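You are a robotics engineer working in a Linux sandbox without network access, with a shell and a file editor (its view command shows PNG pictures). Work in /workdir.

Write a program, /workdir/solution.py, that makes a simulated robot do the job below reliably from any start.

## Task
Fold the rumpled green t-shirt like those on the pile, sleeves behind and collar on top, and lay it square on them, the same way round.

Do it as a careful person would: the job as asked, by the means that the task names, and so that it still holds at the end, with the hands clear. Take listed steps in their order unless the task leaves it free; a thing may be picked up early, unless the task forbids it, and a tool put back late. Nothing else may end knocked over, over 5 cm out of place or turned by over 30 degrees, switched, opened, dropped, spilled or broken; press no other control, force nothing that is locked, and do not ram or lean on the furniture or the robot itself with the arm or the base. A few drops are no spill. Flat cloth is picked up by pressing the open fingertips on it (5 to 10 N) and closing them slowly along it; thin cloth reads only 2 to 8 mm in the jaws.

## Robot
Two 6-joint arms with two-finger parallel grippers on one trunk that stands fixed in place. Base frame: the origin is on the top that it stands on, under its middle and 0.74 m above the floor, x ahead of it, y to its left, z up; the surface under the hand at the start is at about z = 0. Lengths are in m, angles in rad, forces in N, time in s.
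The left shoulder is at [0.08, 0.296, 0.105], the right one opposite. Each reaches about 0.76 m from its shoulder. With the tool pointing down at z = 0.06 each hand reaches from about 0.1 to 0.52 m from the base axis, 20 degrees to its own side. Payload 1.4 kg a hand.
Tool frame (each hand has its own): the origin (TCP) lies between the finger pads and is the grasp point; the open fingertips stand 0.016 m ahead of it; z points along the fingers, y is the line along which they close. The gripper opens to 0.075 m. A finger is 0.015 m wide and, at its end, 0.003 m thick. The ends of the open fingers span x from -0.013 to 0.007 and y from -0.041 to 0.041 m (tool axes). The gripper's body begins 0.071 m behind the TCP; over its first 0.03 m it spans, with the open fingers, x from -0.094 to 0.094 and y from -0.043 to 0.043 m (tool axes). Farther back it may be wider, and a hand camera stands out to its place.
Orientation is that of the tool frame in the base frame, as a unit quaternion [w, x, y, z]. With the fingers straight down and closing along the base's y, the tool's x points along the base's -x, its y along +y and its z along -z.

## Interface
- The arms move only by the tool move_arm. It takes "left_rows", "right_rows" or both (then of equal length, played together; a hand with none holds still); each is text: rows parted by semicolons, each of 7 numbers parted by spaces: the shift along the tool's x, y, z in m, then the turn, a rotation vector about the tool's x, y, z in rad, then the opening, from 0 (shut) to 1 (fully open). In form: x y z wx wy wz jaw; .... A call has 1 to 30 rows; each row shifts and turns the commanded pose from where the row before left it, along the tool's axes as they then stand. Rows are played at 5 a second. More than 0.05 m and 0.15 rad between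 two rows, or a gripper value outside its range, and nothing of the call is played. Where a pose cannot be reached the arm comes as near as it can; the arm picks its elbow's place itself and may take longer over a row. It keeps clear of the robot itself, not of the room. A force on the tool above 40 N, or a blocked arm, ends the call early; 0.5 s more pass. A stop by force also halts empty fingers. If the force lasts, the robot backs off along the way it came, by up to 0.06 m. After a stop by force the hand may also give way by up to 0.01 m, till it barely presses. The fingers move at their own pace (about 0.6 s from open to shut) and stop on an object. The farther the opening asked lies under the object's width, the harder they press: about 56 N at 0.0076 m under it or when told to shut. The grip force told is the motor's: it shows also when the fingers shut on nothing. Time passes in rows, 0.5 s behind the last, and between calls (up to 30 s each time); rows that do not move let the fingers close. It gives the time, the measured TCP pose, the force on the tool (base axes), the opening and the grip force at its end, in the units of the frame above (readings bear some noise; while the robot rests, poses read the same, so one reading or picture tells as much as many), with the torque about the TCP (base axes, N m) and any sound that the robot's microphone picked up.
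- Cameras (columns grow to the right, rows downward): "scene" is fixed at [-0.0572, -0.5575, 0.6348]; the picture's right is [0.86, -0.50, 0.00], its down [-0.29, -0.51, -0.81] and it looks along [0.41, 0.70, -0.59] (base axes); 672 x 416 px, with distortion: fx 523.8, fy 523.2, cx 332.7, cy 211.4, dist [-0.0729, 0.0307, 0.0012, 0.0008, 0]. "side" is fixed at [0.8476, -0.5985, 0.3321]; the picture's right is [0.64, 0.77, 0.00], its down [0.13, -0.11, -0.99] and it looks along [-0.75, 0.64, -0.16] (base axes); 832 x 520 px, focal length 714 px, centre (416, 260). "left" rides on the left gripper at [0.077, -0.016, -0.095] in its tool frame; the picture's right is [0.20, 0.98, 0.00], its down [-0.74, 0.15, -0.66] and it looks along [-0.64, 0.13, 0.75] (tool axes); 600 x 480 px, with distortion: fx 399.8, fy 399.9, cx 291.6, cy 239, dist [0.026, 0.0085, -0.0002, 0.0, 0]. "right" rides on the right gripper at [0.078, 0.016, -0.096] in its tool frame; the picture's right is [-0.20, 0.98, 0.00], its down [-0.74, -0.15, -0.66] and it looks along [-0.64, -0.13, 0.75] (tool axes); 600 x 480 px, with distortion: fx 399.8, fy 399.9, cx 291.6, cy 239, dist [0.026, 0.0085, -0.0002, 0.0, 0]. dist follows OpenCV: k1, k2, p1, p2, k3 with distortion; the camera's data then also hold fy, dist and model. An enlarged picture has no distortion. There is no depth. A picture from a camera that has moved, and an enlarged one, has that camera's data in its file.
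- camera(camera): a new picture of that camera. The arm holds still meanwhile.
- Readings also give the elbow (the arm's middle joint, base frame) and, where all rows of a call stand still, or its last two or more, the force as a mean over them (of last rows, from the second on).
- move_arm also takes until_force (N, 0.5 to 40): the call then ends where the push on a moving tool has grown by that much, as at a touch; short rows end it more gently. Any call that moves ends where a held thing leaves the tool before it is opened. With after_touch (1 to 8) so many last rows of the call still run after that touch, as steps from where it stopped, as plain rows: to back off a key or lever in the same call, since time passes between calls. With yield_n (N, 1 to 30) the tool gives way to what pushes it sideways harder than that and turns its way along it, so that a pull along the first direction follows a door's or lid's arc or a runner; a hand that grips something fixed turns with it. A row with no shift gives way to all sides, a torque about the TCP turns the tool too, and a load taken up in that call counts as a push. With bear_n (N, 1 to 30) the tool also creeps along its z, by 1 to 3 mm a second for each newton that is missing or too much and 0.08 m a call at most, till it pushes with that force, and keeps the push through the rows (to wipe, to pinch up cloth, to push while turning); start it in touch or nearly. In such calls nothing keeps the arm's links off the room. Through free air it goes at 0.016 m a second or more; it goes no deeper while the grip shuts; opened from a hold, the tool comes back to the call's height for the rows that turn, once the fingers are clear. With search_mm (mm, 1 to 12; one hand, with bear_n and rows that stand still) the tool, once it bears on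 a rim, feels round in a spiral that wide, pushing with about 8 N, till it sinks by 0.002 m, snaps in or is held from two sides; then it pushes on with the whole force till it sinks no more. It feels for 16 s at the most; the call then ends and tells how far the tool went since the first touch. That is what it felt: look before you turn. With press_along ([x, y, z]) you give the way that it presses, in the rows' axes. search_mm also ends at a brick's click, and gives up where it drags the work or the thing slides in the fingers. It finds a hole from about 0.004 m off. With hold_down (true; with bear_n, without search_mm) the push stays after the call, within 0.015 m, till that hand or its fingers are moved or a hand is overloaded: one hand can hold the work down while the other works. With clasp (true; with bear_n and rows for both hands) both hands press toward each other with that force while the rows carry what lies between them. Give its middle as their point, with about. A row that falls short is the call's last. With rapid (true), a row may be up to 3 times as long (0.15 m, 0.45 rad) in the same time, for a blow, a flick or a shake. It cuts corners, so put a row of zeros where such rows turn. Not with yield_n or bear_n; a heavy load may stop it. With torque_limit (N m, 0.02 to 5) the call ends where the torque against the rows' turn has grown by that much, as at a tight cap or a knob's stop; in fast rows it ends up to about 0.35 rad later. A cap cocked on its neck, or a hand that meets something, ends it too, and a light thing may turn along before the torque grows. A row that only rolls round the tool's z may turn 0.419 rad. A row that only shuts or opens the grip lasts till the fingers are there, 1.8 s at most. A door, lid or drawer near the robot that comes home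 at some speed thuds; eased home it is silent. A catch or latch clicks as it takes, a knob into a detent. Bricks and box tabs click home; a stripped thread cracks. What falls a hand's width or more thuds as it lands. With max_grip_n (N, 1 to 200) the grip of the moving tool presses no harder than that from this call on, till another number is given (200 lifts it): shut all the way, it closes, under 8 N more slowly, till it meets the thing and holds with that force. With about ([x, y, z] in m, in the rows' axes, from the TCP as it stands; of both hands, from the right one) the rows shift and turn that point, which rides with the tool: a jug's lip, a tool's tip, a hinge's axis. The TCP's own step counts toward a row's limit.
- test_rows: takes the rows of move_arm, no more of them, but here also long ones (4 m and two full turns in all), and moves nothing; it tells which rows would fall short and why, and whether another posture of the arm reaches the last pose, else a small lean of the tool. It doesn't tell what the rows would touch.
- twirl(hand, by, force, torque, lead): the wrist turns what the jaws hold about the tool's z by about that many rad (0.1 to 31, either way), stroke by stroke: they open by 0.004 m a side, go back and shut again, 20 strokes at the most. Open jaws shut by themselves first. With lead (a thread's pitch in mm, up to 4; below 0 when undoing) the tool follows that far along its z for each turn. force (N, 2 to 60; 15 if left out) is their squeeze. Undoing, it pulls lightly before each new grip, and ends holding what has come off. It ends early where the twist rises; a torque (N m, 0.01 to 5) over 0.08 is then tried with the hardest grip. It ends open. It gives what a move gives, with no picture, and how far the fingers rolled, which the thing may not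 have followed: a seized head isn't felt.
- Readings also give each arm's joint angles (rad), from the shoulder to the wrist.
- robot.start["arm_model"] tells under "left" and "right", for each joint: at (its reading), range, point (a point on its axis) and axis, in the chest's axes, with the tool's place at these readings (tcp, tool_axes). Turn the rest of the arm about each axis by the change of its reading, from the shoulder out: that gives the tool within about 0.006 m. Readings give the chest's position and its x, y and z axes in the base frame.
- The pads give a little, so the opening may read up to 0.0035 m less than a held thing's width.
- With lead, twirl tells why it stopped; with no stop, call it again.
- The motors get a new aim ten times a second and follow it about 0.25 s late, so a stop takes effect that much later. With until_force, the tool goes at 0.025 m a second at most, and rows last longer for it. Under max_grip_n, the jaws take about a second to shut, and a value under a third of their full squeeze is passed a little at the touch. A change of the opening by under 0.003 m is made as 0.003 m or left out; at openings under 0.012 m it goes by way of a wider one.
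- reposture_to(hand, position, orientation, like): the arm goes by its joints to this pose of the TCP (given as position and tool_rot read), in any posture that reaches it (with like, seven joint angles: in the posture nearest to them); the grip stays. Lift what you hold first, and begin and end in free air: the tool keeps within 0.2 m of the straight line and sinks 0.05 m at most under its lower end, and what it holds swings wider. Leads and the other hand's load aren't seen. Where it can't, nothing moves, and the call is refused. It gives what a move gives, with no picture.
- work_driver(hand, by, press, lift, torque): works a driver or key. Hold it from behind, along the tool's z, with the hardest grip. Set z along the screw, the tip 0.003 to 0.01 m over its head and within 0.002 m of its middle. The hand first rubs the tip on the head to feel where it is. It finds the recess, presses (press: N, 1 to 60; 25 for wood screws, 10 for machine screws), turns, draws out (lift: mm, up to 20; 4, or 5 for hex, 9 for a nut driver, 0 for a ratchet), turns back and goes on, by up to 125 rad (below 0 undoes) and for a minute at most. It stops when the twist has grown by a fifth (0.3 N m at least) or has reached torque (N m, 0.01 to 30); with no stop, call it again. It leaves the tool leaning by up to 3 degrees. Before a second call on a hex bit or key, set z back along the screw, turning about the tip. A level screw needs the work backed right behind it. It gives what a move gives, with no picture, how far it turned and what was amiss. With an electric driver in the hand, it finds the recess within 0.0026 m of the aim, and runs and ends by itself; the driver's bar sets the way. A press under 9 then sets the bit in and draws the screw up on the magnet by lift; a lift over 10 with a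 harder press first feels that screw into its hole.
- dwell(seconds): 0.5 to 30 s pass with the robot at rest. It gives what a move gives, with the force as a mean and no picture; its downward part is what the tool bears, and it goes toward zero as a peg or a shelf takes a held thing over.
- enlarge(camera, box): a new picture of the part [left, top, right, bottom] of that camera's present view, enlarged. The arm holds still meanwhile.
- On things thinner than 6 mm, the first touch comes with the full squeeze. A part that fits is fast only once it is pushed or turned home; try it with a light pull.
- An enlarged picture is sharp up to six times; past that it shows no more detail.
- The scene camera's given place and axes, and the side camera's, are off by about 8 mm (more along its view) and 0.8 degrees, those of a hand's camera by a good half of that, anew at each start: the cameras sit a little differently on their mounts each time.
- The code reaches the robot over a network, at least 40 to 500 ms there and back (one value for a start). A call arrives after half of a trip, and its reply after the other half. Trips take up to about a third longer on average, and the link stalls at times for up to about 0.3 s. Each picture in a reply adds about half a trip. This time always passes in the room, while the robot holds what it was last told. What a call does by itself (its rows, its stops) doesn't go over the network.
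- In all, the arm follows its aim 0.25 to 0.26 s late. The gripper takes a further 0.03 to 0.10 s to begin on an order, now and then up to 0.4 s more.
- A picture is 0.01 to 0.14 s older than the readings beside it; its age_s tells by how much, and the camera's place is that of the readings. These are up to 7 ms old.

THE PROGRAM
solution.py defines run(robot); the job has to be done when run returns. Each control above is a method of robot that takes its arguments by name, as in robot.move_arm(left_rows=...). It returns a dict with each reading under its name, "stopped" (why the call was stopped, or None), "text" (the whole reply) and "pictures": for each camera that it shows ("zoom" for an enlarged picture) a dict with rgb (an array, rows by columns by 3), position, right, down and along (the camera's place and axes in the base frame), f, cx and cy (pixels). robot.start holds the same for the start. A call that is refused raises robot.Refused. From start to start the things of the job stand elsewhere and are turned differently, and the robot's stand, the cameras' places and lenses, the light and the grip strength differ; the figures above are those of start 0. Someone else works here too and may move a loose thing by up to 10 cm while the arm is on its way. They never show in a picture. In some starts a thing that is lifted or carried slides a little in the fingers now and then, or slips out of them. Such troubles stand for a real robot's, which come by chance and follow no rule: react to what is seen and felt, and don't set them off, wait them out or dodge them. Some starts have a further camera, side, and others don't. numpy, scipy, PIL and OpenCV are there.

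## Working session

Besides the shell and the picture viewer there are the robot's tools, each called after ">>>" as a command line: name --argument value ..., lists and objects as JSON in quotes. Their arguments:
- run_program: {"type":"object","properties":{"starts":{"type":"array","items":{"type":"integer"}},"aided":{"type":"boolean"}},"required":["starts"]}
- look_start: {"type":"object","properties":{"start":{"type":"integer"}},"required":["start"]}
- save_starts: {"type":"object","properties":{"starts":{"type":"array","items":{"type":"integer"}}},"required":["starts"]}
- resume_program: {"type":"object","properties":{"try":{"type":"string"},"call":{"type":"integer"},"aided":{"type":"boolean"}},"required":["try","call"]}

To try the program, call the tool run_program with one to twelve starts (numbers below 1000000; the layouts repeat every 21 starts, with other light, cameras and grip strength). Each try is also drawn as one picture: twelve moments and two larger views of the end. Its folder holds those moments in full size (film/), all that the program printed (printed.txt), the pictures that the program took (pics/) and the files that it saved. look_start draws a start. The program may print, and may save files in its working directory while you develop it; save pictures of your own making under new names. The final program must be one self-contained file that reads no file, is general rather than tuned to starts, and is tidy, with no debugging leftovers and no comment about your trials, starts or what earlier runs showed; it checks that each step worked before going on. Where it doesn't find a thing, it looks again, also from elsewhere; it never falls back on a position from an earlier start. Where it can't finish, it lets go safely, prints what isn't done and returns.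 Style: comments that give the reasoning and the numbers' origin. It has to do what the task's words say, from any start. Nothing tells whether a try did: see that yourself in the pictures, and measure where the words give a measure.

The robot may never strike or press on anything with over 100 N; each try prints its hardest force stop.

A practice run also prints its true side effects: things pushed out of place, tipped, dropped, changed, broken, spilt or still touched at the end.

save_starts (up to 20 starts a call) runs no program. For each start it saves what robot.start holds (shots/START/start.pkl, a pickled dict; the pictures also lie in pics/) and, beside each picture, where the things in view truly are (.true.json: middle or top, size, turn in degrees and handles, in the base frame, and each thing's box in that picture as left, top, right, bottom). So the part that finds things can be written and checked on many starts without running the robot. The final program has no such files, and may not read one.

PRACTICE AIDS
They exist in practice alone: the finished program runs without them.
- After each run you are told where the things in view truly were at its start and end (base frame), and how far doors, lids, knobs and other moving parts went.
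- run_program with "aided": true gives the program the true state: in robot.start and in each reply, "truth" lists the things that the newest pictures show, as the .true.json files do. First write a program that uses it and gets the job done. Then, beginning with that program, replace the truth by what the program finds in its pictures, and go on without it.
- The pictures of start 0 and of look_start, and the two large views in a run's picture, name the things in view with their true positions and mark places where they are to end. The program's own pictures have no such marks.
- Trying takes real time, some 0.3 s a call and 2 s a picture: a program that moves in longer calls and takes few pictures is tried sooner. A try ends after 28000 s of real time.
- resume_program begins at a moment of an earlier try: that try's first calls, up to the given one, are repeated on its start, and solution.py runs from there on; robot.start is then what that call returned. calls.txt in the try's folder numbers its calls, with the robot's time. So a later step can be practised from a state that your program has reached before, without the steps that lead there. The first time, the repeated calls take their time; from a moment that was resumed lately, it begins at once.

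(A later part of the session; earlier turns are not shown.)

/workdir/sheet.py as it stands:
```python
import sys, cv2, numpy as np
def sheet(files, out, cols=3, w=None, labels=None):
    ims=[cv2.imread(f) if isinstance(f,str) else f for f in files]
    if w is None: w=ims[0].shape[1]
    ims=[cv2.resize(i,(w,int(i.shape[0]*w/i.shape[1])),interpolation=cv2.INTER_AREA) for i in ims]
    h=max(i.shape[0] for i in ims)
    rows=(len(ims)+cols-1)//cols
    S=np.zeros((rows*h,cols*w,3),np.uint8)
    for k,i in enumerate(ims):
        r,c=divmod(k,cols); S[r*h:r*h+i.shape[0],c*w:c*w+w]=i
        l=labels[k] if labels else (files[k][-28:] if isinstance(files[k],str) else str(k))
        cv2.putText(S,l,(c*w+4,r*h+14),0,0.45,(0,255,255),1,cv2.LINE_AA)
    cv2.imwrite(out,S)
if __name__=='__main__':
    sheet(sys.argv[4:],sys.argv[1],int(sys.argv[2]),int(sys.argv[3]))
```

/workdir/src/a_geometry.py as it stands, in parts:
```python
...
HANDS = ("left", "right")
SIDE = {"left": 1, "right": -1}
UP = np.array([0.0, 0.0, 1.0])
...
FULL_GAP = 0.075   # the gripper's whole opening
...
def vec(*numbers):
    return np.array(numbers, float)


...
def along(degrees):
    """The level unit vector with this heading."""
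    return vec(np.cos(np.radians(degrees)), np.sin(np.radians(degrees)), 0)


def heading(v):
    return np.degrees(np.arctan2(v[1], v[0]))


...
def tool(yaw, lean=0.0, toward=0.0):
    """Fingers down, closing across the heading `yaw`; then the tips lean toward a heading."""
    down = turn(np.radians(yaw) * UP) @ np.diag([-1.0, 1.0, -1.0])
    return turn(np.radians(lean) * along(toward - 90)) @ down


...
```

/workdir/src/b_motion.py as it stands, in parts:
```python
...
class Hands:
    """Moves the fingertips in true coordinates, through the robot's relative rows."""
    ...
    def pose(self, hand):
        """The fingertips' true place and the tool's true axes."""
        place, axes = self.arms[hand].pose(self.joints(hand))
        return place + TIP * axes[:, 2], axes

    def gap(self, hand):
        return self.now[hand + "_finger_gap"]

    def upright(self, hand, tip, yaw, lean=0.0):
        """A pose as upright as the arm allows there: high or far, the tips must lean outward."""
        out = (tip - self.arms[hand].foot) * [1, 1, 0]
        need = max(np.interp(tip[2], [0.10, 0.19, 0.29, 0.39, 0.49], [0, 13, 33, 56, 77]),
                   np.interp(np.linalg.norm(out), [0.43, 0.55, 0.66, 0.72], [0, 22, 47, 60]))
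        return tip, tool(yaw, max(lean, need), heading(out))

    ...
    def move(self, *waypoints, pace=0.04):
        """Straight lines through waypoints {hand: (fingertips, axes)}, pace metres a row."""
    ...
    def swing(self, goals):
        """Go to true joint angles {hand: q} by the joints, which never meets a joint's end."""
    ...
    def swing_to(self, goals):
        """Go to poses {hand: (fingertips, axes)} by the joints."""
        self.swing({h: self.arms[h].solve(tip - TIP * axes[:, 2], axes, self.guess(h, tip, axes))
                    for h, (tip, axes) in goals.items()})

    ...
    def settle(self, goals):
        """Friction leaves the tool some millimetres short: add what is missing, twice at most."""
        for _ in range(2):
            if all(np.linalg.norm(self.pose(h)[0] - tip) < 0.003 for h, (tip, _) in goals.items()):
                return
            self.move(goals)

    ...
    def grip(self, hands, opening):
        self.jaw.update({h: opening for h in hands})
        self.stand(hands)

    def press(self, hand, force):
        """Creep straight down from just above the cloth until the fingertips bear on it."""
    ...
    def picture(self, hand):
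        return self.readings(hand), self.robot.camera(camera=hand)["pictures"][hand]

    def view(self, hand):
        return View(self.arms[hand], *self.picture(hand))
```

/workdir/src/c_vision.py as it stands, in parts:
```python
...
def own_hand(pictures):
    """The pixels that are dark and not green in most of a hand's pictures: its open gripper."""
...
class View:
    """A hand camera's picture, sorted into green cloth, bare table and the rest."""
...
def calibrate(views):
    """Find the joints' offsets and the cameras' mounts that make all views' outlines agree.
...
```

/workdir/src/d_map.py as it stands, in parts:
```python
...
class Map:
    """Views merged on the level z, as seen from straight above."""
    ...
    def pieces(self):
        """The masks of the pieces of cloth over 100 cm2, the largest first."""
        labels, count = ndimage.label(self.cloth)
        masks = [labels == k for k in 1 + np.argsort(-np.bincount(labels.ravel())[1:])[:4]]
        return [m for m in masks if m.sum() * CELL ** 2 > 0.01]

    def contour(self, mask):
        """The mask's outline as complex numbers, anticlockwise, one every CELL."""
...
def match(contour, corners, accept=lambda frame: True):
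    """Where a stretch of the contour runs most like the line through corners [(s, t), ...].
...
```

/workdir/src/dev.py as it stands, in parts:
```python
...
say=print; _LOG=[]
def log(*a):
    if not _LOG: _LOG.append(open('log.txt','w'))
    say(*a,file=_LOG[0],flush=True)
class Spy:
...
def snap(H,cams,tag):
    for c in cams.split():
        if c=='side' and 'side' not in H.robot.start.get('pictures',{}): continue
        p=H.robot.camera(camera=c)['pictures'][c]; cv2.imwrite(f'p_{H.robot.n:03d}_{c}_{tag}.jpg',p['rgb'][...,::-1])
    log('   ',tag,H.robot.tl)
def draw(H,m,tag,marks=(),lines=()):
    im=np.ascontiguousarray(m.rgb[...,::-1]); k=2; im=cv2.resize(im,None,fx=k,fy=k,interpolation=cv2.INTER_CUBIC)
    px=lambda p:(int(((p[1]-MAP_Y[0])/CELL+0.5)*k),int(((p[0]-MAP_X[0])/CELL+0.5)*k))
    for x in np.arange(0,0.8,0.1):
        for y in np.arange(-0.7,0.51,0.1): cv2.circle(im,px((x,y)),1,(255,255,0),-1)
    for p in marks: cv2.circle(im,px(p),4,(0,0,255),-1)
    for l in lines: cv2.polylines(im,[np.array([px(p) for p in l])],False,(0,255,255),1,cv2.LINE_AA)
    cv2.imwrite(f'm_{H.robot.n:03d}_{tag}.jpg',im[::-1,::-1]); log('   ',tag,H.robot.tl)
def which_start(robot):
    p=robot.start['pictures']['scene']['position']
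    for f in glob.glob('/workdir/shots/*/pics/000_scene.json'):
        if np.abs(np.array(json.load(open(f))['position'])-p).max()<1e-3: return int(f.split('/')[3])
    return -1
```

View /workdir/v/b.png

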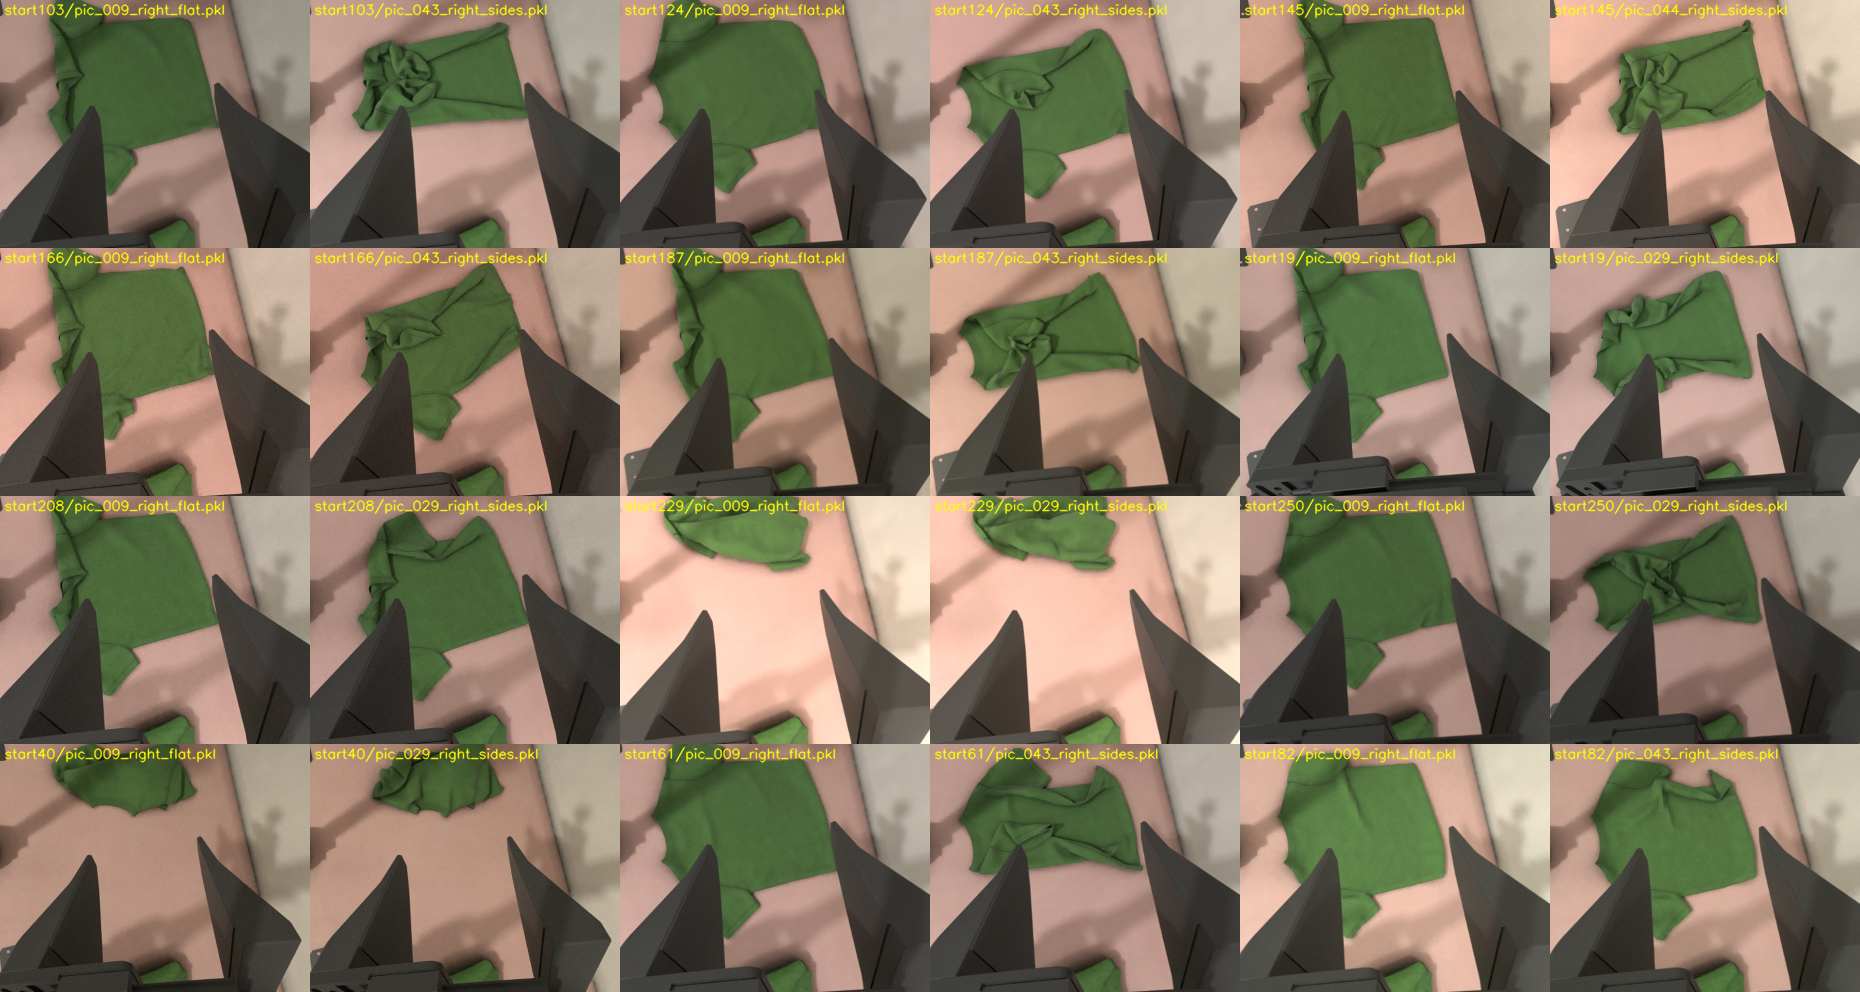

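```bash
cd /workdir && cat > src/e_job.py <<'E'


# ---------------------------------------------------------------- the job

PARK = vec(-0.3, -0.6, 1.6, 1.4, 1.4, 0.6)
HIGH = vec(0.22, -0.4, 1.42, 1.44, 0.85, 1.95)
NEAR = vec(0.1, -0.8, 1.75, 1.44, 0.8, 1.9)
FAR = vec(0.35, -0.1, 1.15, 1.44, 0.95, 1.9)
ACROSS = vec(1.2, 0.1, 1.25, 1.44, 2.3, -1.95)
SLANT = vec(0.8, -0.4, 1.76, 1.45, 1.2, 0.6)
LOW_VIEWS = [((0.3, 0.17, 0.135), -90, 0), ((0.22, 0.05, 0.135), -10, 0), ((0.33, 0.1, 0.09), -100, 10)]
HALF = [(0, 0), (-0.009, 0.007), (-0.040, 0.0975), (-0.097, 0.203), (-0.186, 0.154), (-0.175, 0.118)]
OTHER = {"left": "right", "right": "left"}


def facing(posture, degrees):
    """The right arm's posture, turned so that its camera looks toward this heading."""
    return posture + vec(np.radians(degrees - 40), 0, 0, 0, 0, 0)


class Job:
    def __init__(self, robot):
        self.hands = Hands(robot)

    def survey(self):
        H = self.hands
        shots = {h: [] for h in HANDS}
        H.swing({h: PARK for h in HANDS})
        for h in HANDS:
            for posture in (NEAR, HIGH, SLANT, ACROSS):
                H.swing({h: posture})
                shots[h].append(H.picture(h))
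            for (x, y, z), yaw, lean in LOW_VIEWS:
                H.swing_to({h: (vec(x, SIDE[h] * y, z), tool(SIDE[h] * yaw, lean, SIDE[h] * yaw))})
                shots[h].append(H.picture(h))
            H.swing({h: PARK})
            H.arms[h].in_picture = own_hand([picture for _, picture in shots[h]])
        views = [View(H.arms[h], *shot) for h in HANDS for shot in shots[h]]
        confirmed = calibrate(views)
        log("confirmed", confirmed.round(2), [np.degrees(a.offset).round(1) for a in H.arms.values()])
        return views

    def look(self, left=(NEAR, FAR), right=(NEAR, FAR)):
        H = self.hands
        H.jaw = {h: 1.0 for h in HANDS}
        views = []
        for h, postures in (("right", right), ("left", left)):
            for k, posture in enumerate(postures):
                H.swing({h: posture, OTHER[h]: PARK} if k == 0 else {h: posture})
                views.append(H.view(h))
        return views

    def pinch(self, grips, opening):
        """grips: {hand: (point, axes)}"""
        H = self.hands
        H.jaw.update({h: opening / FULL_GAP for h in grips})
        above = {h: (p * [1, 1, 0] + (p[2] + 0.022) * UP, axes) for h, (p, axes) in grips.items()}
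        H.move(above)
        H.settle(above)
        for h in grips:
            H.press(h, 8)
        log('   pinch miss', {h: ((H.pose(h)[0] - grips[h][0]) * 1e3).round() for h in grips})
        try:
            H.grip(grips, 0)
        except Trouble:
            H.grip(grips, 0)
        return {h: H.gap(h) for h in grips}
E
cat > src/x13.py <<'E'

def shoulders(m):
    shirt = m.pieces()[0]; c = m.contour(shirt); mid = m.points[shirt].mean(0)
    L, el = match(c, HALF)
    R, er = match(c, [(s, -t) for s, t in HALF[::-1]])
    log('shoulders', L.origin, L.yaw, el, R.origin, R.yaw, er)
    return L, R
def half_point(F, side, t):
    """t from the middle line; just inside the shoulder's edge"""
    u = t - 0.040
    s = np.interp(u, [p[1] for p in HALF[:4]], [p[0] for p in HALF[:4]])
    return F(s - 0.008, side * (u - 0.003))
def hang_lay(J, L, R, t, up, opening=0.03, extra=0.0):
    H = J.hands
    G = {'left': half_point(L, 1, t), 'right': half_point(R, -1, t)}
    a = heading(G['left'] - G['right']) - 90
    grips = {h: (G[h], tool(a - SIDE[h] * 45, 20, a - SIDE[h] * 45)) for h in HANDS}
    H.swing_to({h: (p + 0.09 * UP, ax) for h, (p, ax) in grips.items()})
    g = J.pinch(grips, opening)
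    hw = t - 0.003 + extra
    def W(x, y, z, a, rel=40):
        return {h: H.upright(h, vec(x, y, z) + SIDE[h] * hw * along(a + 90), np.clip(a - SIDE[h] * rel, -90, 95 if h == 'right' else 15), 20) for h in HANDS}
    m = ((G['left'] + G['right']) / 2 + vec(0.33, 0, 0)) / 2
    H.move({h: (G[h] + 0.08 * UP, grips[h][1]) for h in HANDS}, W(m[0], m[1], 0.28, a / 2), W(0.36, -0.03, 0.47, 20), pace=0.045)
    if up:
        psi = 80; st = vec(0.28, -0.17, 0); d = along(psi)
        H.move(W(0.32, -0.13, 0.46, 55), W(*st[:2], 0.45, psi), W(*st[:2], 0.40, psi), pace=0.03)
    else:
        psi = 75; st = vec(0.385, 0.20, 0); d = -along(psi)
        H.move(W(0.38, 0.08, 0.46, 50), W(*st[:2], 0.45, psi), W(*st[:2], 0.40, psi), pace=0.03)
    snap(H, 'scene', 'hang')
    H.move(*[W(*(st + d * 0.38 * f)[:2], 0.40 - 0.385 * f, psi) for f in (0.25, 0.5, 0.75, 1)], pace=0.035)
    H.grip(HANDS, 0.5)
    H.move({h: (H.pose(h)[0] + 0.09 * UP, H.pose(h)[1]) for h in HANDS})
    return g
def run(robot):
    robot = Spy(robot); J = Job(robot); H = robot.H = J.hands; k = which_start(robot)
    views = J.survey(); m = Map(views)
    L, R = shoulders(m)
    draw(H, m, 'start', [half_point(L, 1, 0.12), half_point(R, -1, 0.12)], [[L(*p) for p in HALF], [R(s, -t) for s, t in HALF]])
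    t, up = {0: (0.11, 1), 2: (0.12, 1), 4: (0.135, 1), 3: (0.11, 0), 1: (0.12, 0), 19: (0.135, 0)}[k]
    g = hang_lay(J, L, R, t, up)
    vs = J.look((NEAR, HIGH, FAR), (NEAR, HIGH, FAR)); m = Map(vs); draw(H, m, 'flat')
    pickle.dump((views, vs), open('views.pkl', 'wb')) if 0 else None
    np.save('flat.npy', m.contour(m.pieces()[0]))
    say(t, up, g, robot.tl)
E
cat > mk.sh <<'E'
#!/bin/bash
cd /workdir; cat src/a_geometry.py src/b_motion.py src/c_vision.py src/d_map.py src/dev.py src/e_job.py "$@" > solution.py; python -m py_compile solution.py
E
chmod +x mk.sh; ./mk.sh src/x13.py
```

```text
(no output)
```

>>> run_program --starts '[0,1,2,3,4,19]' --aided true

```text
start 0: the program crashed; ended at 92 s after 48 calls; force stops 1, the hardest at 40 N; side effects: none; picture: runs/013_start0/film.png
truly, at the start (base frame, m): green t-shirt middle [0.252, 0.024, 0.009], its own corners (two of the hem, then the upper outer ends) [[0.054, 0.009, 0.002], [0.245, -0.136, 0.002], [0.403, -0.12, 0.002], [0.18, 0.248, 0.003]], the middle of its top edge [0.404, 0.105, 0.002], 64% lying open; folded green t-shirt middle [0.506, -0.296, 0.031], turned -44.0 degrees; folded green t-shirt middle [0.519, -0.294, 0.01], turned -46.0 degrees
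truly, at the end (base frame, m): green t-shirt middle [0.293, 0.043, 0.006], its own corners (two of the hem, then the upper outer ends) [[0.091, -0.144, 0.013], [0.379, -0.199, 0.003], [0.437, 0.067, 0.032], [0.206, 0.176, 0.001]], the middle of its top edge [0.333, 0.195, 0.013], 86% lying open
Traceback (most recent call last):
  File "solution.py", line 652, in run
    g = hang_lay(J, L, R, t, up)
  File "solution.py", line 644, in hang_lay
    H.move({h: (H.pose(h)[0] + 0.09 * UP, H.pose(h)[1]) for h in HANDS})
    ~~~~~~^^^^^^^^^^^^^^^^^^^^^^^^^^^^^^^^^^^^^^^^^^^^^^^^^^^^^^^^^^^^^^
  File "solution.py", line 187, in move
    self.play({h: path[1:] for h, path in paths.items()})
    ~~~~~~~~~^^^^^^^^^^^^^^^^^^^^^^^^^^^^^^^^^^^^^^^^^^^^
  File "solution.py", line 171, in play
    self.call({h: rows[h][first:first + 30] for h in rows})
    ~~~~~~~~~^^^^^^^^^^^^^^^^^^^^^^^^^^^^^^^^^^^^^^^^^^^^^^
  File "solution.py", line 153, in call
    raise Trouble(self.now["stopped"] or "a pose was out of reach")
<run_path>.Trouble: stopped in row 1 (right hand): the force on the tool passed its limit at 40 N (the readings are from after the stop); the commanded pose is now the measured one

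start 1: the program ran to its end; ended at 103 s after 61 calls; force stops 0; side effects: none; picture: runs/013_start1/film.png
truly, at the start (base frame, m): green t-shirt middle [0.238, 0.058, 0.009], its own corners (two of the hem, then the upper outer ends) [[0.043, 0.021, 0.002], [0.248, -0.102, 0.002], [0.404, -0.069, 0.002], [0.142, 0.273, 0.003]], the middle of its top edge [0.38, 0.155, 0.002], 63% lying open; folded green t-shirt middle [0.506, -0.296, 0.031], turned -44.0 degrees; folded green t-shirt middle [0.519, -0.294, 0.01], turned -46.0 degrees
truly, at the end (base frame, m): green t-shirt middle [0.222, 0.066, 0.016], its own corners (two of the hem, then the upper outer ends) [[0.184, 0.158, 0.001], [0.309, 0.197, 0.002], [0.28, 0.185, 0.021], [0.127, -0.03, 0.011]], the middle of its top edge [0.263, -0.04, 0.002], 35% lying open; folded green t-shirt middle [0.506, -0.296, 0.031], turned -44.0 degrees; folded green t-shirt middle [0.519, -0.294, 0.01], turned -46.0 degrees
0.12 0 {'left': 0.0026, 'right': 0.0} own [[184, 158, 1], [309, 197, 2], [280, 185, 21], [127, -30, 11]] neck [263, -40, 2] open 0.35 top 0.056

start 2: the program crashed; ended at 97 s after 47 calls; force stops 0; side effects: none; picture: runs/013_start2/film.png
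truly, at the start (base frame, m): green t-shirt middle [0.291, -0.058, 0.009], its own corners (two of the hem, then the upper outer ends) [[0.174, 0.104, 0.002], [0.151, -0.135, 0.002], [0.247, -0.262, 0.002], [0.444, 0.121, 0.003]], the middle of its top edge [0.44, -0.145, 0.002], 63% lying open; folded green t-shirt middle [0.248, -0.467, 0.031], turned -89.0 degrees; folded green t-shirt middle [0.259, -0.474, 0.01], turned -91.0 degrees
truly, at the end (base frame, m): green t-shirt middle [0.315, 0.047, 0.005], its own corners (two of the hem, then the upper outer ends) [[0.117, -0.15, 0.002], [0.42, -0.202, 0.007], [0.534, 0.096, 0.003], [0.211, 0.166, 0.001]], the middle of its top edge [0.35, 0.238, 0.003], 90% lying open
Traceback (most recent call last):
  File "solution.py", line 653, in run
    vs = J.look((NEAR, HIGH, FAR), (NEAR, HIGH, FAR)); m = Map(vs); draw(H, m, 'flat')
  File "solution.py", line 592, in look
    H.swing({h: posture, OTHER[h]: PARK} if k == 0 else {h: posture})
    ~~~~~~~^^^^^^^^^^^^^^^^^^^^^^^^^^^^^^^^^^^^^^^^^^^^^^^^^^^^^^^^^^
  File "solution.py", line 197, in swing
    self.play({h: np.linspace(self.joints(h), q, int(steps) + 2)[1:] for h, q in goals.items()})
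    ~~~~~~~~~^^^^^^^^^^^^^^^^^^^^^^^^^^^^^^^^^^^^^^^^^^^^^^^^^^^^^^^^^^^^^^^^^^^^^^^^^^^^^^^^^^^
  File "solution.py", line 171, in play
    self.call({h: rows[h][first:first + 30] for h in rows})
    ~~~~~~~~~^^^^^^^^^^^^^^^^^^^^^^^^^^^^^^^^^^^^^^^^^^^^^^
  File "solution.py", line 153, in call
    raise Trouble(self.now["stopped"] or "a pose was out of reach")
<run_path>.Trouble: a pose was out of reach

start 3: the program crashed; ended at 97 s after 44 calls; force stops 0; side effects: promo tee is still touched; picture: runs/013_start3/film.png
truly, at the start (base frame, m): green t-shirt middle [0.274, -0.023, 0.009], its own corners (two of the hem, then the upper outer ends) [[0.162, 0.141, 0.002], [0.131, -0.097, 0.002], [0.224, -0.226, 0.002], [0.432, 0.151, 0.003]], the middle of its top edge [0.42, -0.115, 0.002], 64% lying open; folded green t-shirt middle [0.298, -0.417, 0.031], turned -89.0 degrees; folded green t-shirt middle [0.309, -0.424, 0.01], turned -91.0 degrees
truly, at the end (base frame, m): green t-shirt middle [0.381, 0.051, 0.284], its own corners (two of the hem, then the upper outer ends) [[0.291, 0.062, 0.064], [0.414, 0.012, 0.065], [0.51, -0.081, 0.357], [0.32, 0.175, 0.336]], the middle of its top edge [0.418, 0.081, 0.447], 15% lying open
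Traceback (most recent call last):
  File "solution.py", line 652, in run
    g = hang_lay(J, L, R, t, up)
  File "solution.py", line 640, in hang_lay
    H.move(W(0.38, 0.08, 0.46, 50), W(*st[:2], 0.45, psi), W(*st[:2], 0.40, psi), pace=0.03)
    ~~~~~~^^^^^^^^^^^^^^^^^^^^^^^^^^^^^^^^^^^^^^^^^^^^^^^^^^^^^^^^^^^^^^^^^^^^^^^^^^^^^^^^^^
  File "solution.py", line 187, in move
    self.play({h: path[1:] for h, path in paths.items()})
    ~~~~~~~~~^^^^^^^^^^^^^^^^^^^^^^^^^^^^^^^^^^^^^^^^^^^^
  File "solution.py", line 171, in play
    self.call({h: rows[h][first:first + 30] for h in rows})
    ~~~~~~~~~^^^^^^^^^^^^^^^^^^^^^^^^^^^^^^^^^^^^^^^^^^^^^^
  File "solution.py", line 153, in call
    raise Trouble(self.now["stopped"] or "a pose was out of reach")
<run_path>.Trouble: a pose was out of reach

start 4: the program ran to its end; ended at 100 s after 57 calls; force stops 0; side effects: none; picture: runs/013_start4/film.png
truly, at the start (base frame, m): green t-shirt middle [0.243, 0.03, 0.009], its own corners (two of the hem, then the upper outer ends) [[0.047, 0.069, 0.002], [0.193, -0.122, 0.002], [0.349, -0.15, 0.002], [0.233, 0.265, 0.003]], the middle of its top edge [0.41, 0.068, 0.002], 63% lying open; folded green t-shirt middle [0.541, -0.331, 0.031], turned -44.0 degrees; folded green t-shirt middle [0.554, -0.329, 0.01], turned -46.0 degrees
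truly, at the end (base frame, m): green t-shirt middle [0.311, 0.055, 0.004], its own corners (two of the hem, then the upper outer ends) [[0.119, -0.147, 0.002], [0.446, -0.189, 0.005], [0.426, 0.1, 0.022], [0.195, 0.191, 0.002]], the middle of its top edge [0.34, 0.246, 0.003], 91% lying open; folded green t-shirt middle [0.541, -0.331, 0.031], turned -44.0 degrees; folded green t-shirt middle [0.554, -0.329, 0.01], turned -46.0 degrees
0.135 1 {'left': 0.0019, 'right': 0.0019} own [[119, -147, 2], [446, -189, 5], [426, 100, 22], [195, 191, 2]] neck [340, 246, 3] open 0.91 top 0.028

start 19: the program crashed; ended at 82 s after 44 calls; force stops 0; side effects: promo tee is still touched; picture: runs/013_start19/film.png
truly, at the start (base frame, m): green t-shirt middle [0.3, 0.038, 0.009], its own corners (two of the hem, then the upper outer ends) [[0.129, 0.14, 0.002], [0.202, -0.089, 0.002], [0.341, -0.167, 0.002], [0.37, 0.263, 0.003]], the middle of its top edge [0.471, 0.017, 0.002], 64% lying open; folded green t-shirt middle [0.298, -0.417, 0.031], turned -89.0 degrees; folded green t-shirt middle [0.309, -0.424, 0.01], turned -91.0 degrees
truly, at the end (base frame, m): green t-shirt middle [0.383, 0.113, 0.291], its own corners (two of the hem, then the upper outer ends) [[0.269, 0.132, 0.07], [0.48, 0.016, 0.063], [0.481, -0.033, 0.362], [0.234, 0.227, 0.372]], the middle of its top edge [0.409, 0.144, 0.459], 15% lying open
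Traceback (most recent call last):
  File "solution.py", line 652, in run
    g = hang_lay(J, L, R, t, up)
  File "solution.py", line 640, in hang_lay
    H.move(W(0.38, 0.08, 0.46, 50), W(*st[:2], 0.45, psi), W(*st[:2], 0.40, psi), pace=0.03)
    ~~~~~~^^^^^^^^^^^^^^^^^^^^^^^^^^^^^^^^^^^^^^^^^^^^^^^^^^^^^^^^^^^^^^^^^^^^^^^^^^^^^^^^^^
  File "solution.py", line 187, in move
    self.play({h: path[1:] for h, path in paths.items()})
    ~~~~~~~~~^^^^^^^^^^^^^^^^^^^^^^^^^^^^^^^^^^^^^^^^^^^^
  File "solution.py", line 171, in play
    self.call({h: rows[h][first:first + 30] for h in rows})
    ~~~~~~~~~^^^^^^^^^^^^^^^^^^^^^^^^^^^^^^^^^^^^^^^^^^^^^^
  File "solution.py", line 153, in call
    raise Trouble(self.now["stopped"] or "a pose was out of reach")
<run_path>.Trouble: a pose was out of reach
```

```bash
cd /workdir && cut -c1-330 runs/013_start0/log.txt | grep -v "n=0" | tail -32; for k in 2 3 19; do echo == $k; tail -5 runs/013_start$k/log.txt | cut -c1-400; done; echo; grep -h -E "pinch miss|shoulders" runs/013_*/log.txt
python - <<'E'
import glob
from sheet import sheet
sheet(sorted(glob.glob('runs/013_*/m_*.jpg')),'v/a.png',3,620,[f[9:] for f in sorted(glob.glob('runs/013_*/m_*.jpg'))])
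E
```

```text
[12] 2s t=22.6 n=11   | l [220  52 136] F[-2  3 -2] g75.1/0
[14] 1s t=25.9 n=12   | l [329  99  92] F[ 1 -1  0] g75.1/0
[16] 2s t=30.7 n=19   | l [257 304 291] F[ 1  0 -1] g75.1/0
[17] 2s t=33.5 n=10   | r [ 172 -135  362] F[0 0 2] g75.1/0
[19] 1s t=35.0 n=3   | r [ 243 -103  394] F[-2  0 -4] g75.1/0
[21] 3s t=38.5 n=13   | r [ 127 -102  225] F[3 0 3] g75.1/0
[23] 4s t=44.0 n=23   | r [328 -34 311] F[ 1 -2  0] g75.1/0
[25] 2s t=47.5 n=13   | r [ 301 -166  140] F[1 1 3] g75.1/0
[27] 2s t=50.6 n=11   | r [218 -53 133] F[-2 -2 -2] g75.1/0
[29] 3s t=54.0 n=12   | r [330 -98  92] F[2 2 1] g75.1/0
[31] 4s t=59.0 n=19   | r [ 255 -302  296] F[-1  0 -1] g75.1/0
confirmed [1.   0.99 0.85 0.77 0.96 0.95 0.95 0.9  0.94 0.96 0.95 0.97 0.95 0.94] [array([ 3.3,  1.2, -2.6, -2.1,  2.5, -0.3]), array([-2.7,  1.2, -1. ,  5.3,  2.1,  0.2])]
shoulders [0.38535329 0.14701436 0.        ] 38.32045217894815 0.0014366957833703766 [0.43548462 0.0759633  0.        ] 14.851176872483531 0.0014902436990088693
    start own [[54, 9, 2], [245, -136, 2], [403, -120, 2], [180, 248, 3]] neck [404, 105, 2] open 0.64 top 0.051
[32] 5s t=65.0 n=16   | l [312 173  95] F[-1  2  1] g75.1/0 | r [412  -1  93] F[-5 -5 -3] g75.1/0
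[33] 2s t=66.6 n=2   | l [314 173  23] F[ 0 -1  2] g30.5/0 | r [419   4  25] F[ 0 -1  1] g30.5/0
[34] 1s t=67.6 n=1   | l [312 177  19] F[ 1 -1  1] g30.5/0 | r [415   1  18] F[1 0 1] g30.5/0
[35] 1s t=68.5 n=1   | l [311 177  19] F[ 0 -1 -1] g30.5/0 | r [414  -1  17] F[-3 -2 -1] g30.5/0
[36] 7s t=70.0 n=4 {'bear_n': 8}  | l [315 176  11] F[-1  0  2] g30.5/0
[37] 14s t=71.4 n=4 {'bear_n': 8}  | l [320 174   8] F[-1  1  7] g30.5/0
[38] 16s t=72.9 n=4 {'bear_n': 8}  | l [323 172   7] F[-1  0  9] g30.5/0
[39] 14s t=74.3 n=4 {'bear_n': 8}  | r [416   2  12] F[1 0 1] g30.5/0
[40] 13s t=75.8 n=4 {'bear_n': 8}  | r [417   2   6] F[2 1 6] g30.5/0
[41] 11s t=77.3 n=4 {'bear_n': 8}  | r [417   2   6] F[1 1 7] g30.5/0
   pinch miss {'left': array([ 8., -4.,  7.]), 'right': array([1., 1., 6.])}
[42] 10s t=78.4 n=1   | l [325 169   8] F[-1  0  8] g2.4/56 | r [418   7   7] F[2 0 7] g0.8/56
[43] 23s t=81.8 n=13   | l [313  78 450] F[1 1 0] g2.4/56 | r [ 393 -135  447] F[0 0 1] g0.8/54
[44] 27s t=85.4 n=14   | l [ 176 -148  407] F[-1  2 -6] g2.4/56 | r [ 383 -189  406] F[0 1 3] g0.8/55
    hang own [[118, -204, 30], [373, -230, 9], [359, -217, 287], [194, -119, 311]] neck [289, -133, 343] open 0.16 top 0.407
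[46] 26s t=89.6 n=16   | l [239 216  15] F[ 2 -2  2] g2.4/56 | r [470 191  77] F[ -8 -13  11] g0.8/54
[47] 7s t=90.7 n=1   | l [239 217  16] F[ 2 -1  0] g37.3/0 | r [477 183  60] F[-17 -28   2] g37.3/0
[48] 4s t=91.4 n=4  stopped in row 1 (right hand): the force on the tool passed its limit at 40 N (the reading | l [239 216  16] F[-1  0  1] g37.3/0 | r [476 174  31] F[3 6 0] g37.8/0
== 2
[44] 24s t=93.5 n=16   | l [231 221  18] F[ 0 -1  2] g2.1/60 | r [465 179  19] F[-1 -2  2] g2.7/22
[45] 9s t=94.8 n=1   | l [231 222  17] F[ 1 -2  1] g37.2/0 | r [466 180  19] F[-1  0  1] g37.8/0
[46] 6s t=96.1 n=3   | l [231 224 101] F[-2  1 -2] g37.2/0 | r [467 184  93] F[ 1  1 -1] g37.8/0
[47] 1s t=97.2 n=25   | l [233 226 109] F[ 0  1 -1] g75.0/0 | r [465 177 103] F[ 0  0 -2] g74.7/0
     >> right hand out of reach, approached as far as the arm can: row 2 (row 2: the arm can't take that pose from this posture; short by 0.013 m and 0.07 rad)
== 3
   pinch miss {'left': array([ 3., -3.,  5.]), 'right': array([9., 5., 6.])}
[42] 40s t=90.8 n=1   | l [433  12   5] F[ 2 -1  6] g2.2/58 | r [ 352 -155    6] F[-2 -1  8] g2.2/16
[43] 34s t=94.9 n=15   | l [322  74 448] F[1 0 4] g2.2/58 | r [ 386 -137  446] F[-1  0 -6] g2.2/16
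[44] 14s t=96.8 n=14   | l [303 135 459] F[ 1  0 -1] g2.2/58 | r [443 -28 463] F[ 0 -2 -3] g2.2/16
     >> right hand out of reach, approached as far as the arm can: row 5 (row 5: the arm can't take that pose from this posture; short by 0.014 m and 0.035 rad)
== 19
   pinch miss {'left': array([ 5., -2.,  4.]), 'right': array([8., 5., 8.])}
[42] 13s t=76.2 n=1   | l [425 164   5] F[-1  0  7] g2.6/55 | r [420 -72   7] F[0 0 8] g1.8/55
[43] 26s t=79.7 n=14   | l [310 100 451] F[1 2 0] g2.6/55 | r [ 398 -159  448] F[1 2 4] g1.8/55
[44] 16s t=82.1 n=14   | l [272 187 459] F[1 1 3] g2.6/55 | r [488  30 457] F[ 0 -1 -1] g1.8/55
     >> right hand out of reach, approached as far as the arm can: row 8 (row 8: the arm is stretched; short by 0.02 m and 0.035 rad)

shoulders [0.38535329 0.14701436 0.        ] 38.32045217894815 0.0014366957833703766 [0.43548462 0.0759633  0.        ] 14.851176872483531 0.0014902436990088693
   pinch miss {'left': array([ 8., -4.,  7.]), 'right': array([1., 1., 6.])}
shoulders [0.34357478 0.21093395 0.        ] 47.183808539216066 0.0013622950958345158 [0.40137196 0.15141326 0.        ] 24.543549951457152 0.0014415597036046503
   pinch miss {'left': array([ 8., -3.,  4.]), 'right': array([4., 4., 8.])}
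shoulders [0.47704056 0.08275203 0.        ] 6.880710130042498 0.0013344949861827959 [ 0.48301986 -0.0041203   0.        ] -16.391764547222603 0.0015127394061386387
   pinch miss {'left': array([ 5., -2.,  4.]), 'right': array([8., 5., 8.])}
shoulders [ 0.47547793 -0.09410203  0.        ] -17.55277638861312 0.0014408632978849774 [ 0.44900272 -0.17094739  0.        ] -39.78479785723283 0.0013447146149961125
   pinch miss {'left': array([ 3., -2.,  4.]), 'right': array([9., 4., 4.])}
shoulders [ 0.44516863 -0.05934397  0.        ] -18.069151875269878 0.001380470740458094 [ 0.41452323 -0.13907838  0.        ] -41.50145688363228 0.0016618603457058234
   pinch miss {'left': array([ 3., -3.,  5.]), 'right': array([9., 5., 6.])}
shoulders [0.42077308 0.12558383 0.        ] 24.846210690070844 0.0014974275261756783 [0.45386159 0.04586292 0.        ] 2.1373018350210016 0.0014704329910158948
   pinch miss {'left': array([ 6., -2.,  6.]), 'right': array([3., 2., 8.])}
```

View /workdir/v/a.png

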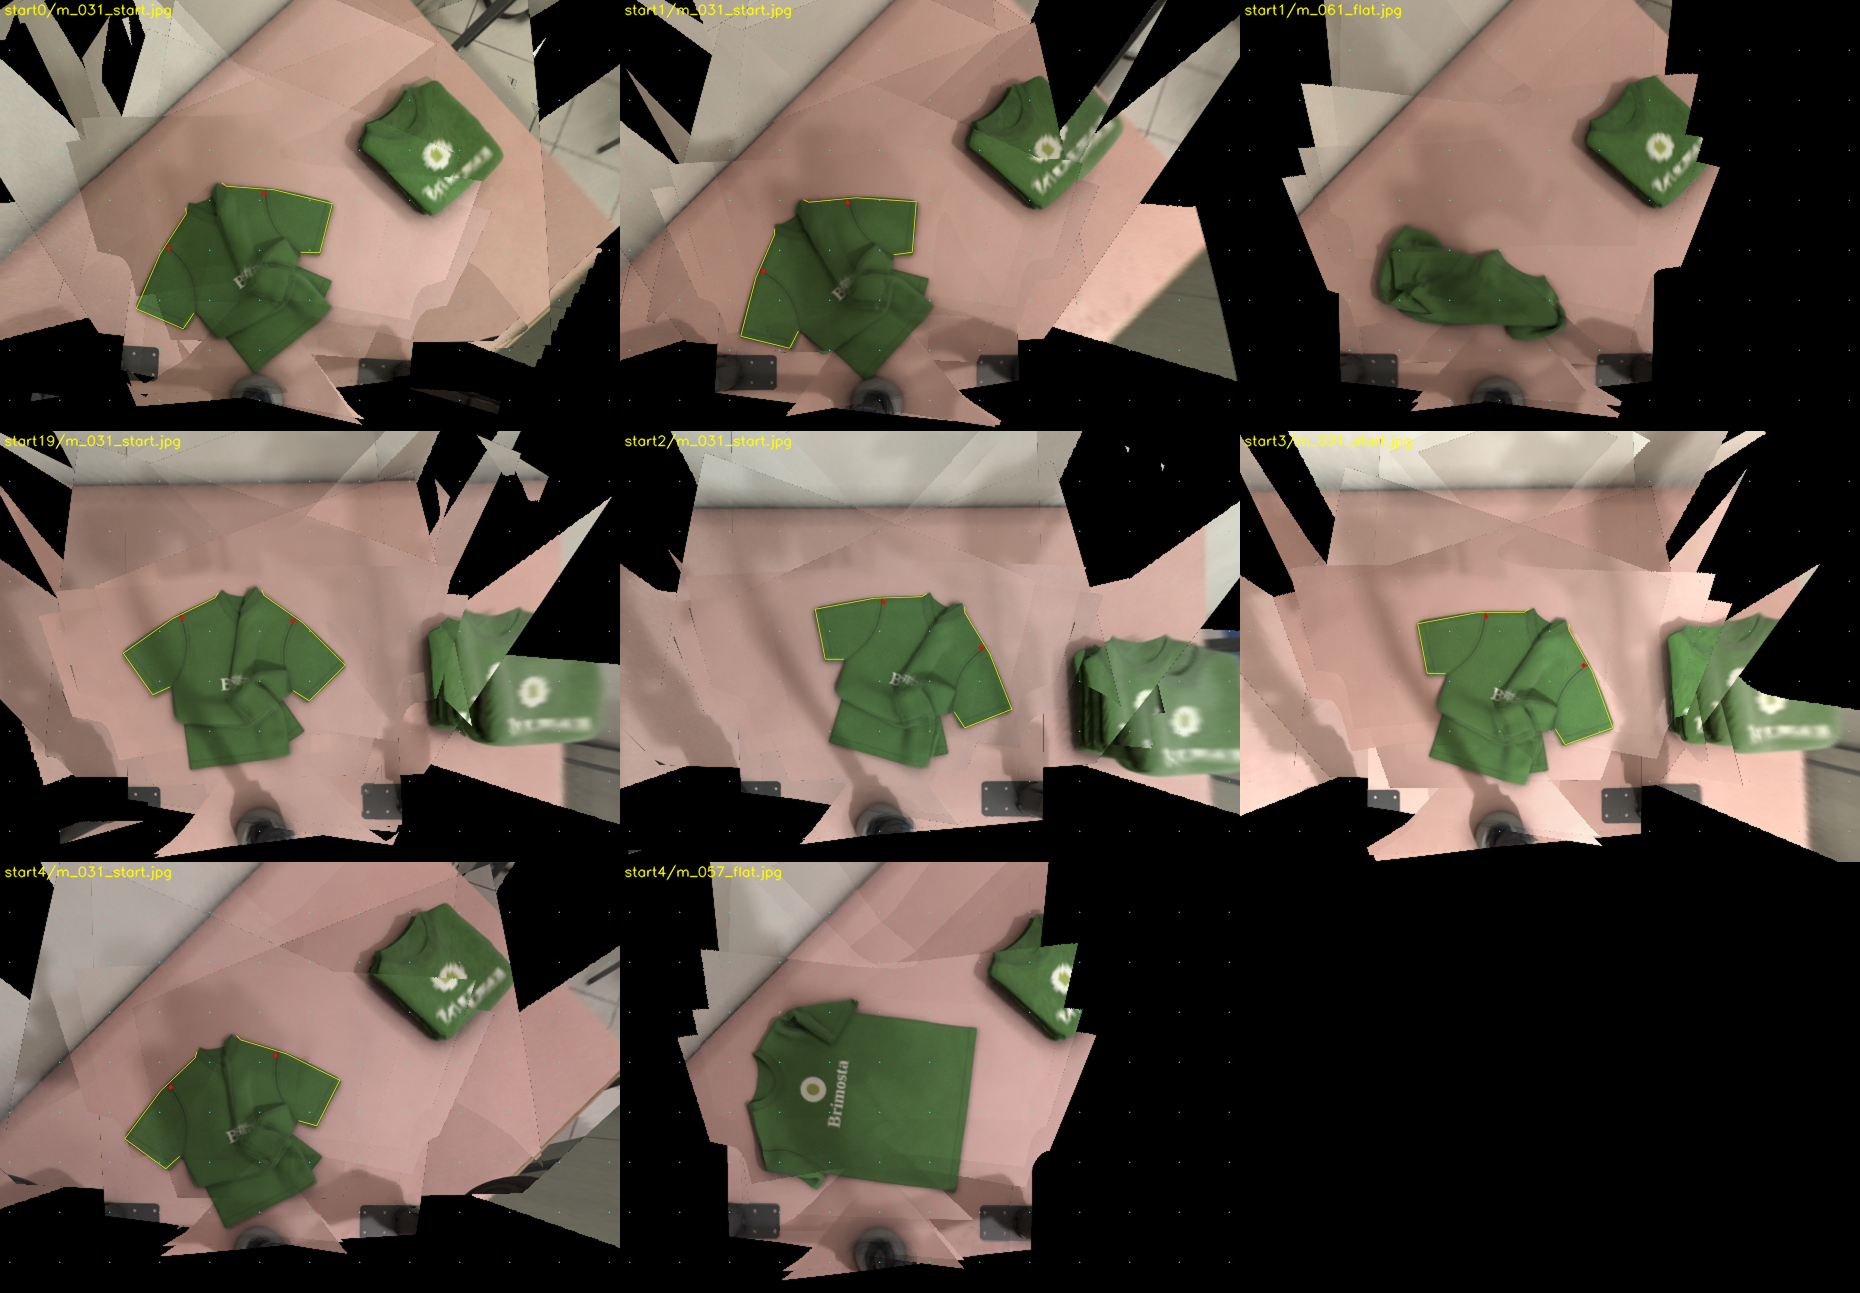

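```bash
cd /workdir && python - <<'E'
import cv2,glob
from sheet import sheet
a=cv2.imread('runs/013_start0/film.png')[600:]
fs=sorted(glob.glob('runs/013_start4/film/*'))[-4:]
sheet([a[:,:640],a[:,640:]]+fs+['runs/013_start4/p_041_scene_hang.jpg' if 0 else glob.glob('runs/013_start4/p_*hang.jpg')[0], 'start0/pics/000_side.png'],'v/a.png',3,620)
E
tail -25 runs/013_start4/log.txt | grep -v n=0 | cut -c1-200 | head -12
```

```text
confirmed [1.   0.98 0.83 0.8  0.89 0.97 0.86 0.93 0.97 0.91 0.99 0.93 0.99 0.92] [array([-0.7,  0.8, -1.9, -2.9, -1.2, -2.1]), array([-1.1,  0.9, -2.5, -1.2,  0.6, -1.1])]
shoulders [0.42077308 0.12558383 0.        ] 24.846210690070844 0.0014974275261756783 [0.45386159 0.04586292 0.        ] 2.1373018350210016 0.0014704329910158948
    start own [[47, 69, 2], [193, -122, 2], [349, -150, 2], [233, 265, 3]] neck [410, 68, 2] open 0.63 top 0.051
[32] 4s t=62.7 n=14   | l [336 186  96] F[2 0 1] g75.1/0 | r [404 -46  95] F[-4 -3 -1] g75.1/0
[33] 2s t=64.2 n=2   | l [341 189  23] F[ 0 -1  1] g30.0/0 | r [413 -46  26] F[0 0 1] g30.3/0
[34] 1s t=65.1 n=1   | l [339 189  20] F[0 0 0] g30.0/0 | r [410 -48  19] F[2 1 1] g30.3/0
[35] 5s t=66.5 n=4 {'bear_n': 8}  | l [340 190   8] F[ 0 -2  1] g30.0/0
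[36] 12s t=67.9 n=4 {'bear_n': 8}  | l [345 187   7] F[-1  0  7] g30.0/0
[37] 13s t=69.3 n=4 {'bear_n': 8}  | r [411 -48   9] F[0 0 2] g30.3/0
[38] 14s t=70.7 n=4 {'bear_n': 8}  | r [413 -46   8] F[2 0 7] g30.3/0
   pinch miss {'left': array([ 6., -2.,  6.]), 'right': array([3., 2., 8.])}
[39] 12s t=71.9 n=1   | l [348 185   7] F[-1  0  7] g1.9/60 | r [415 -43   8] F[1 0 6] g1.9/60
```

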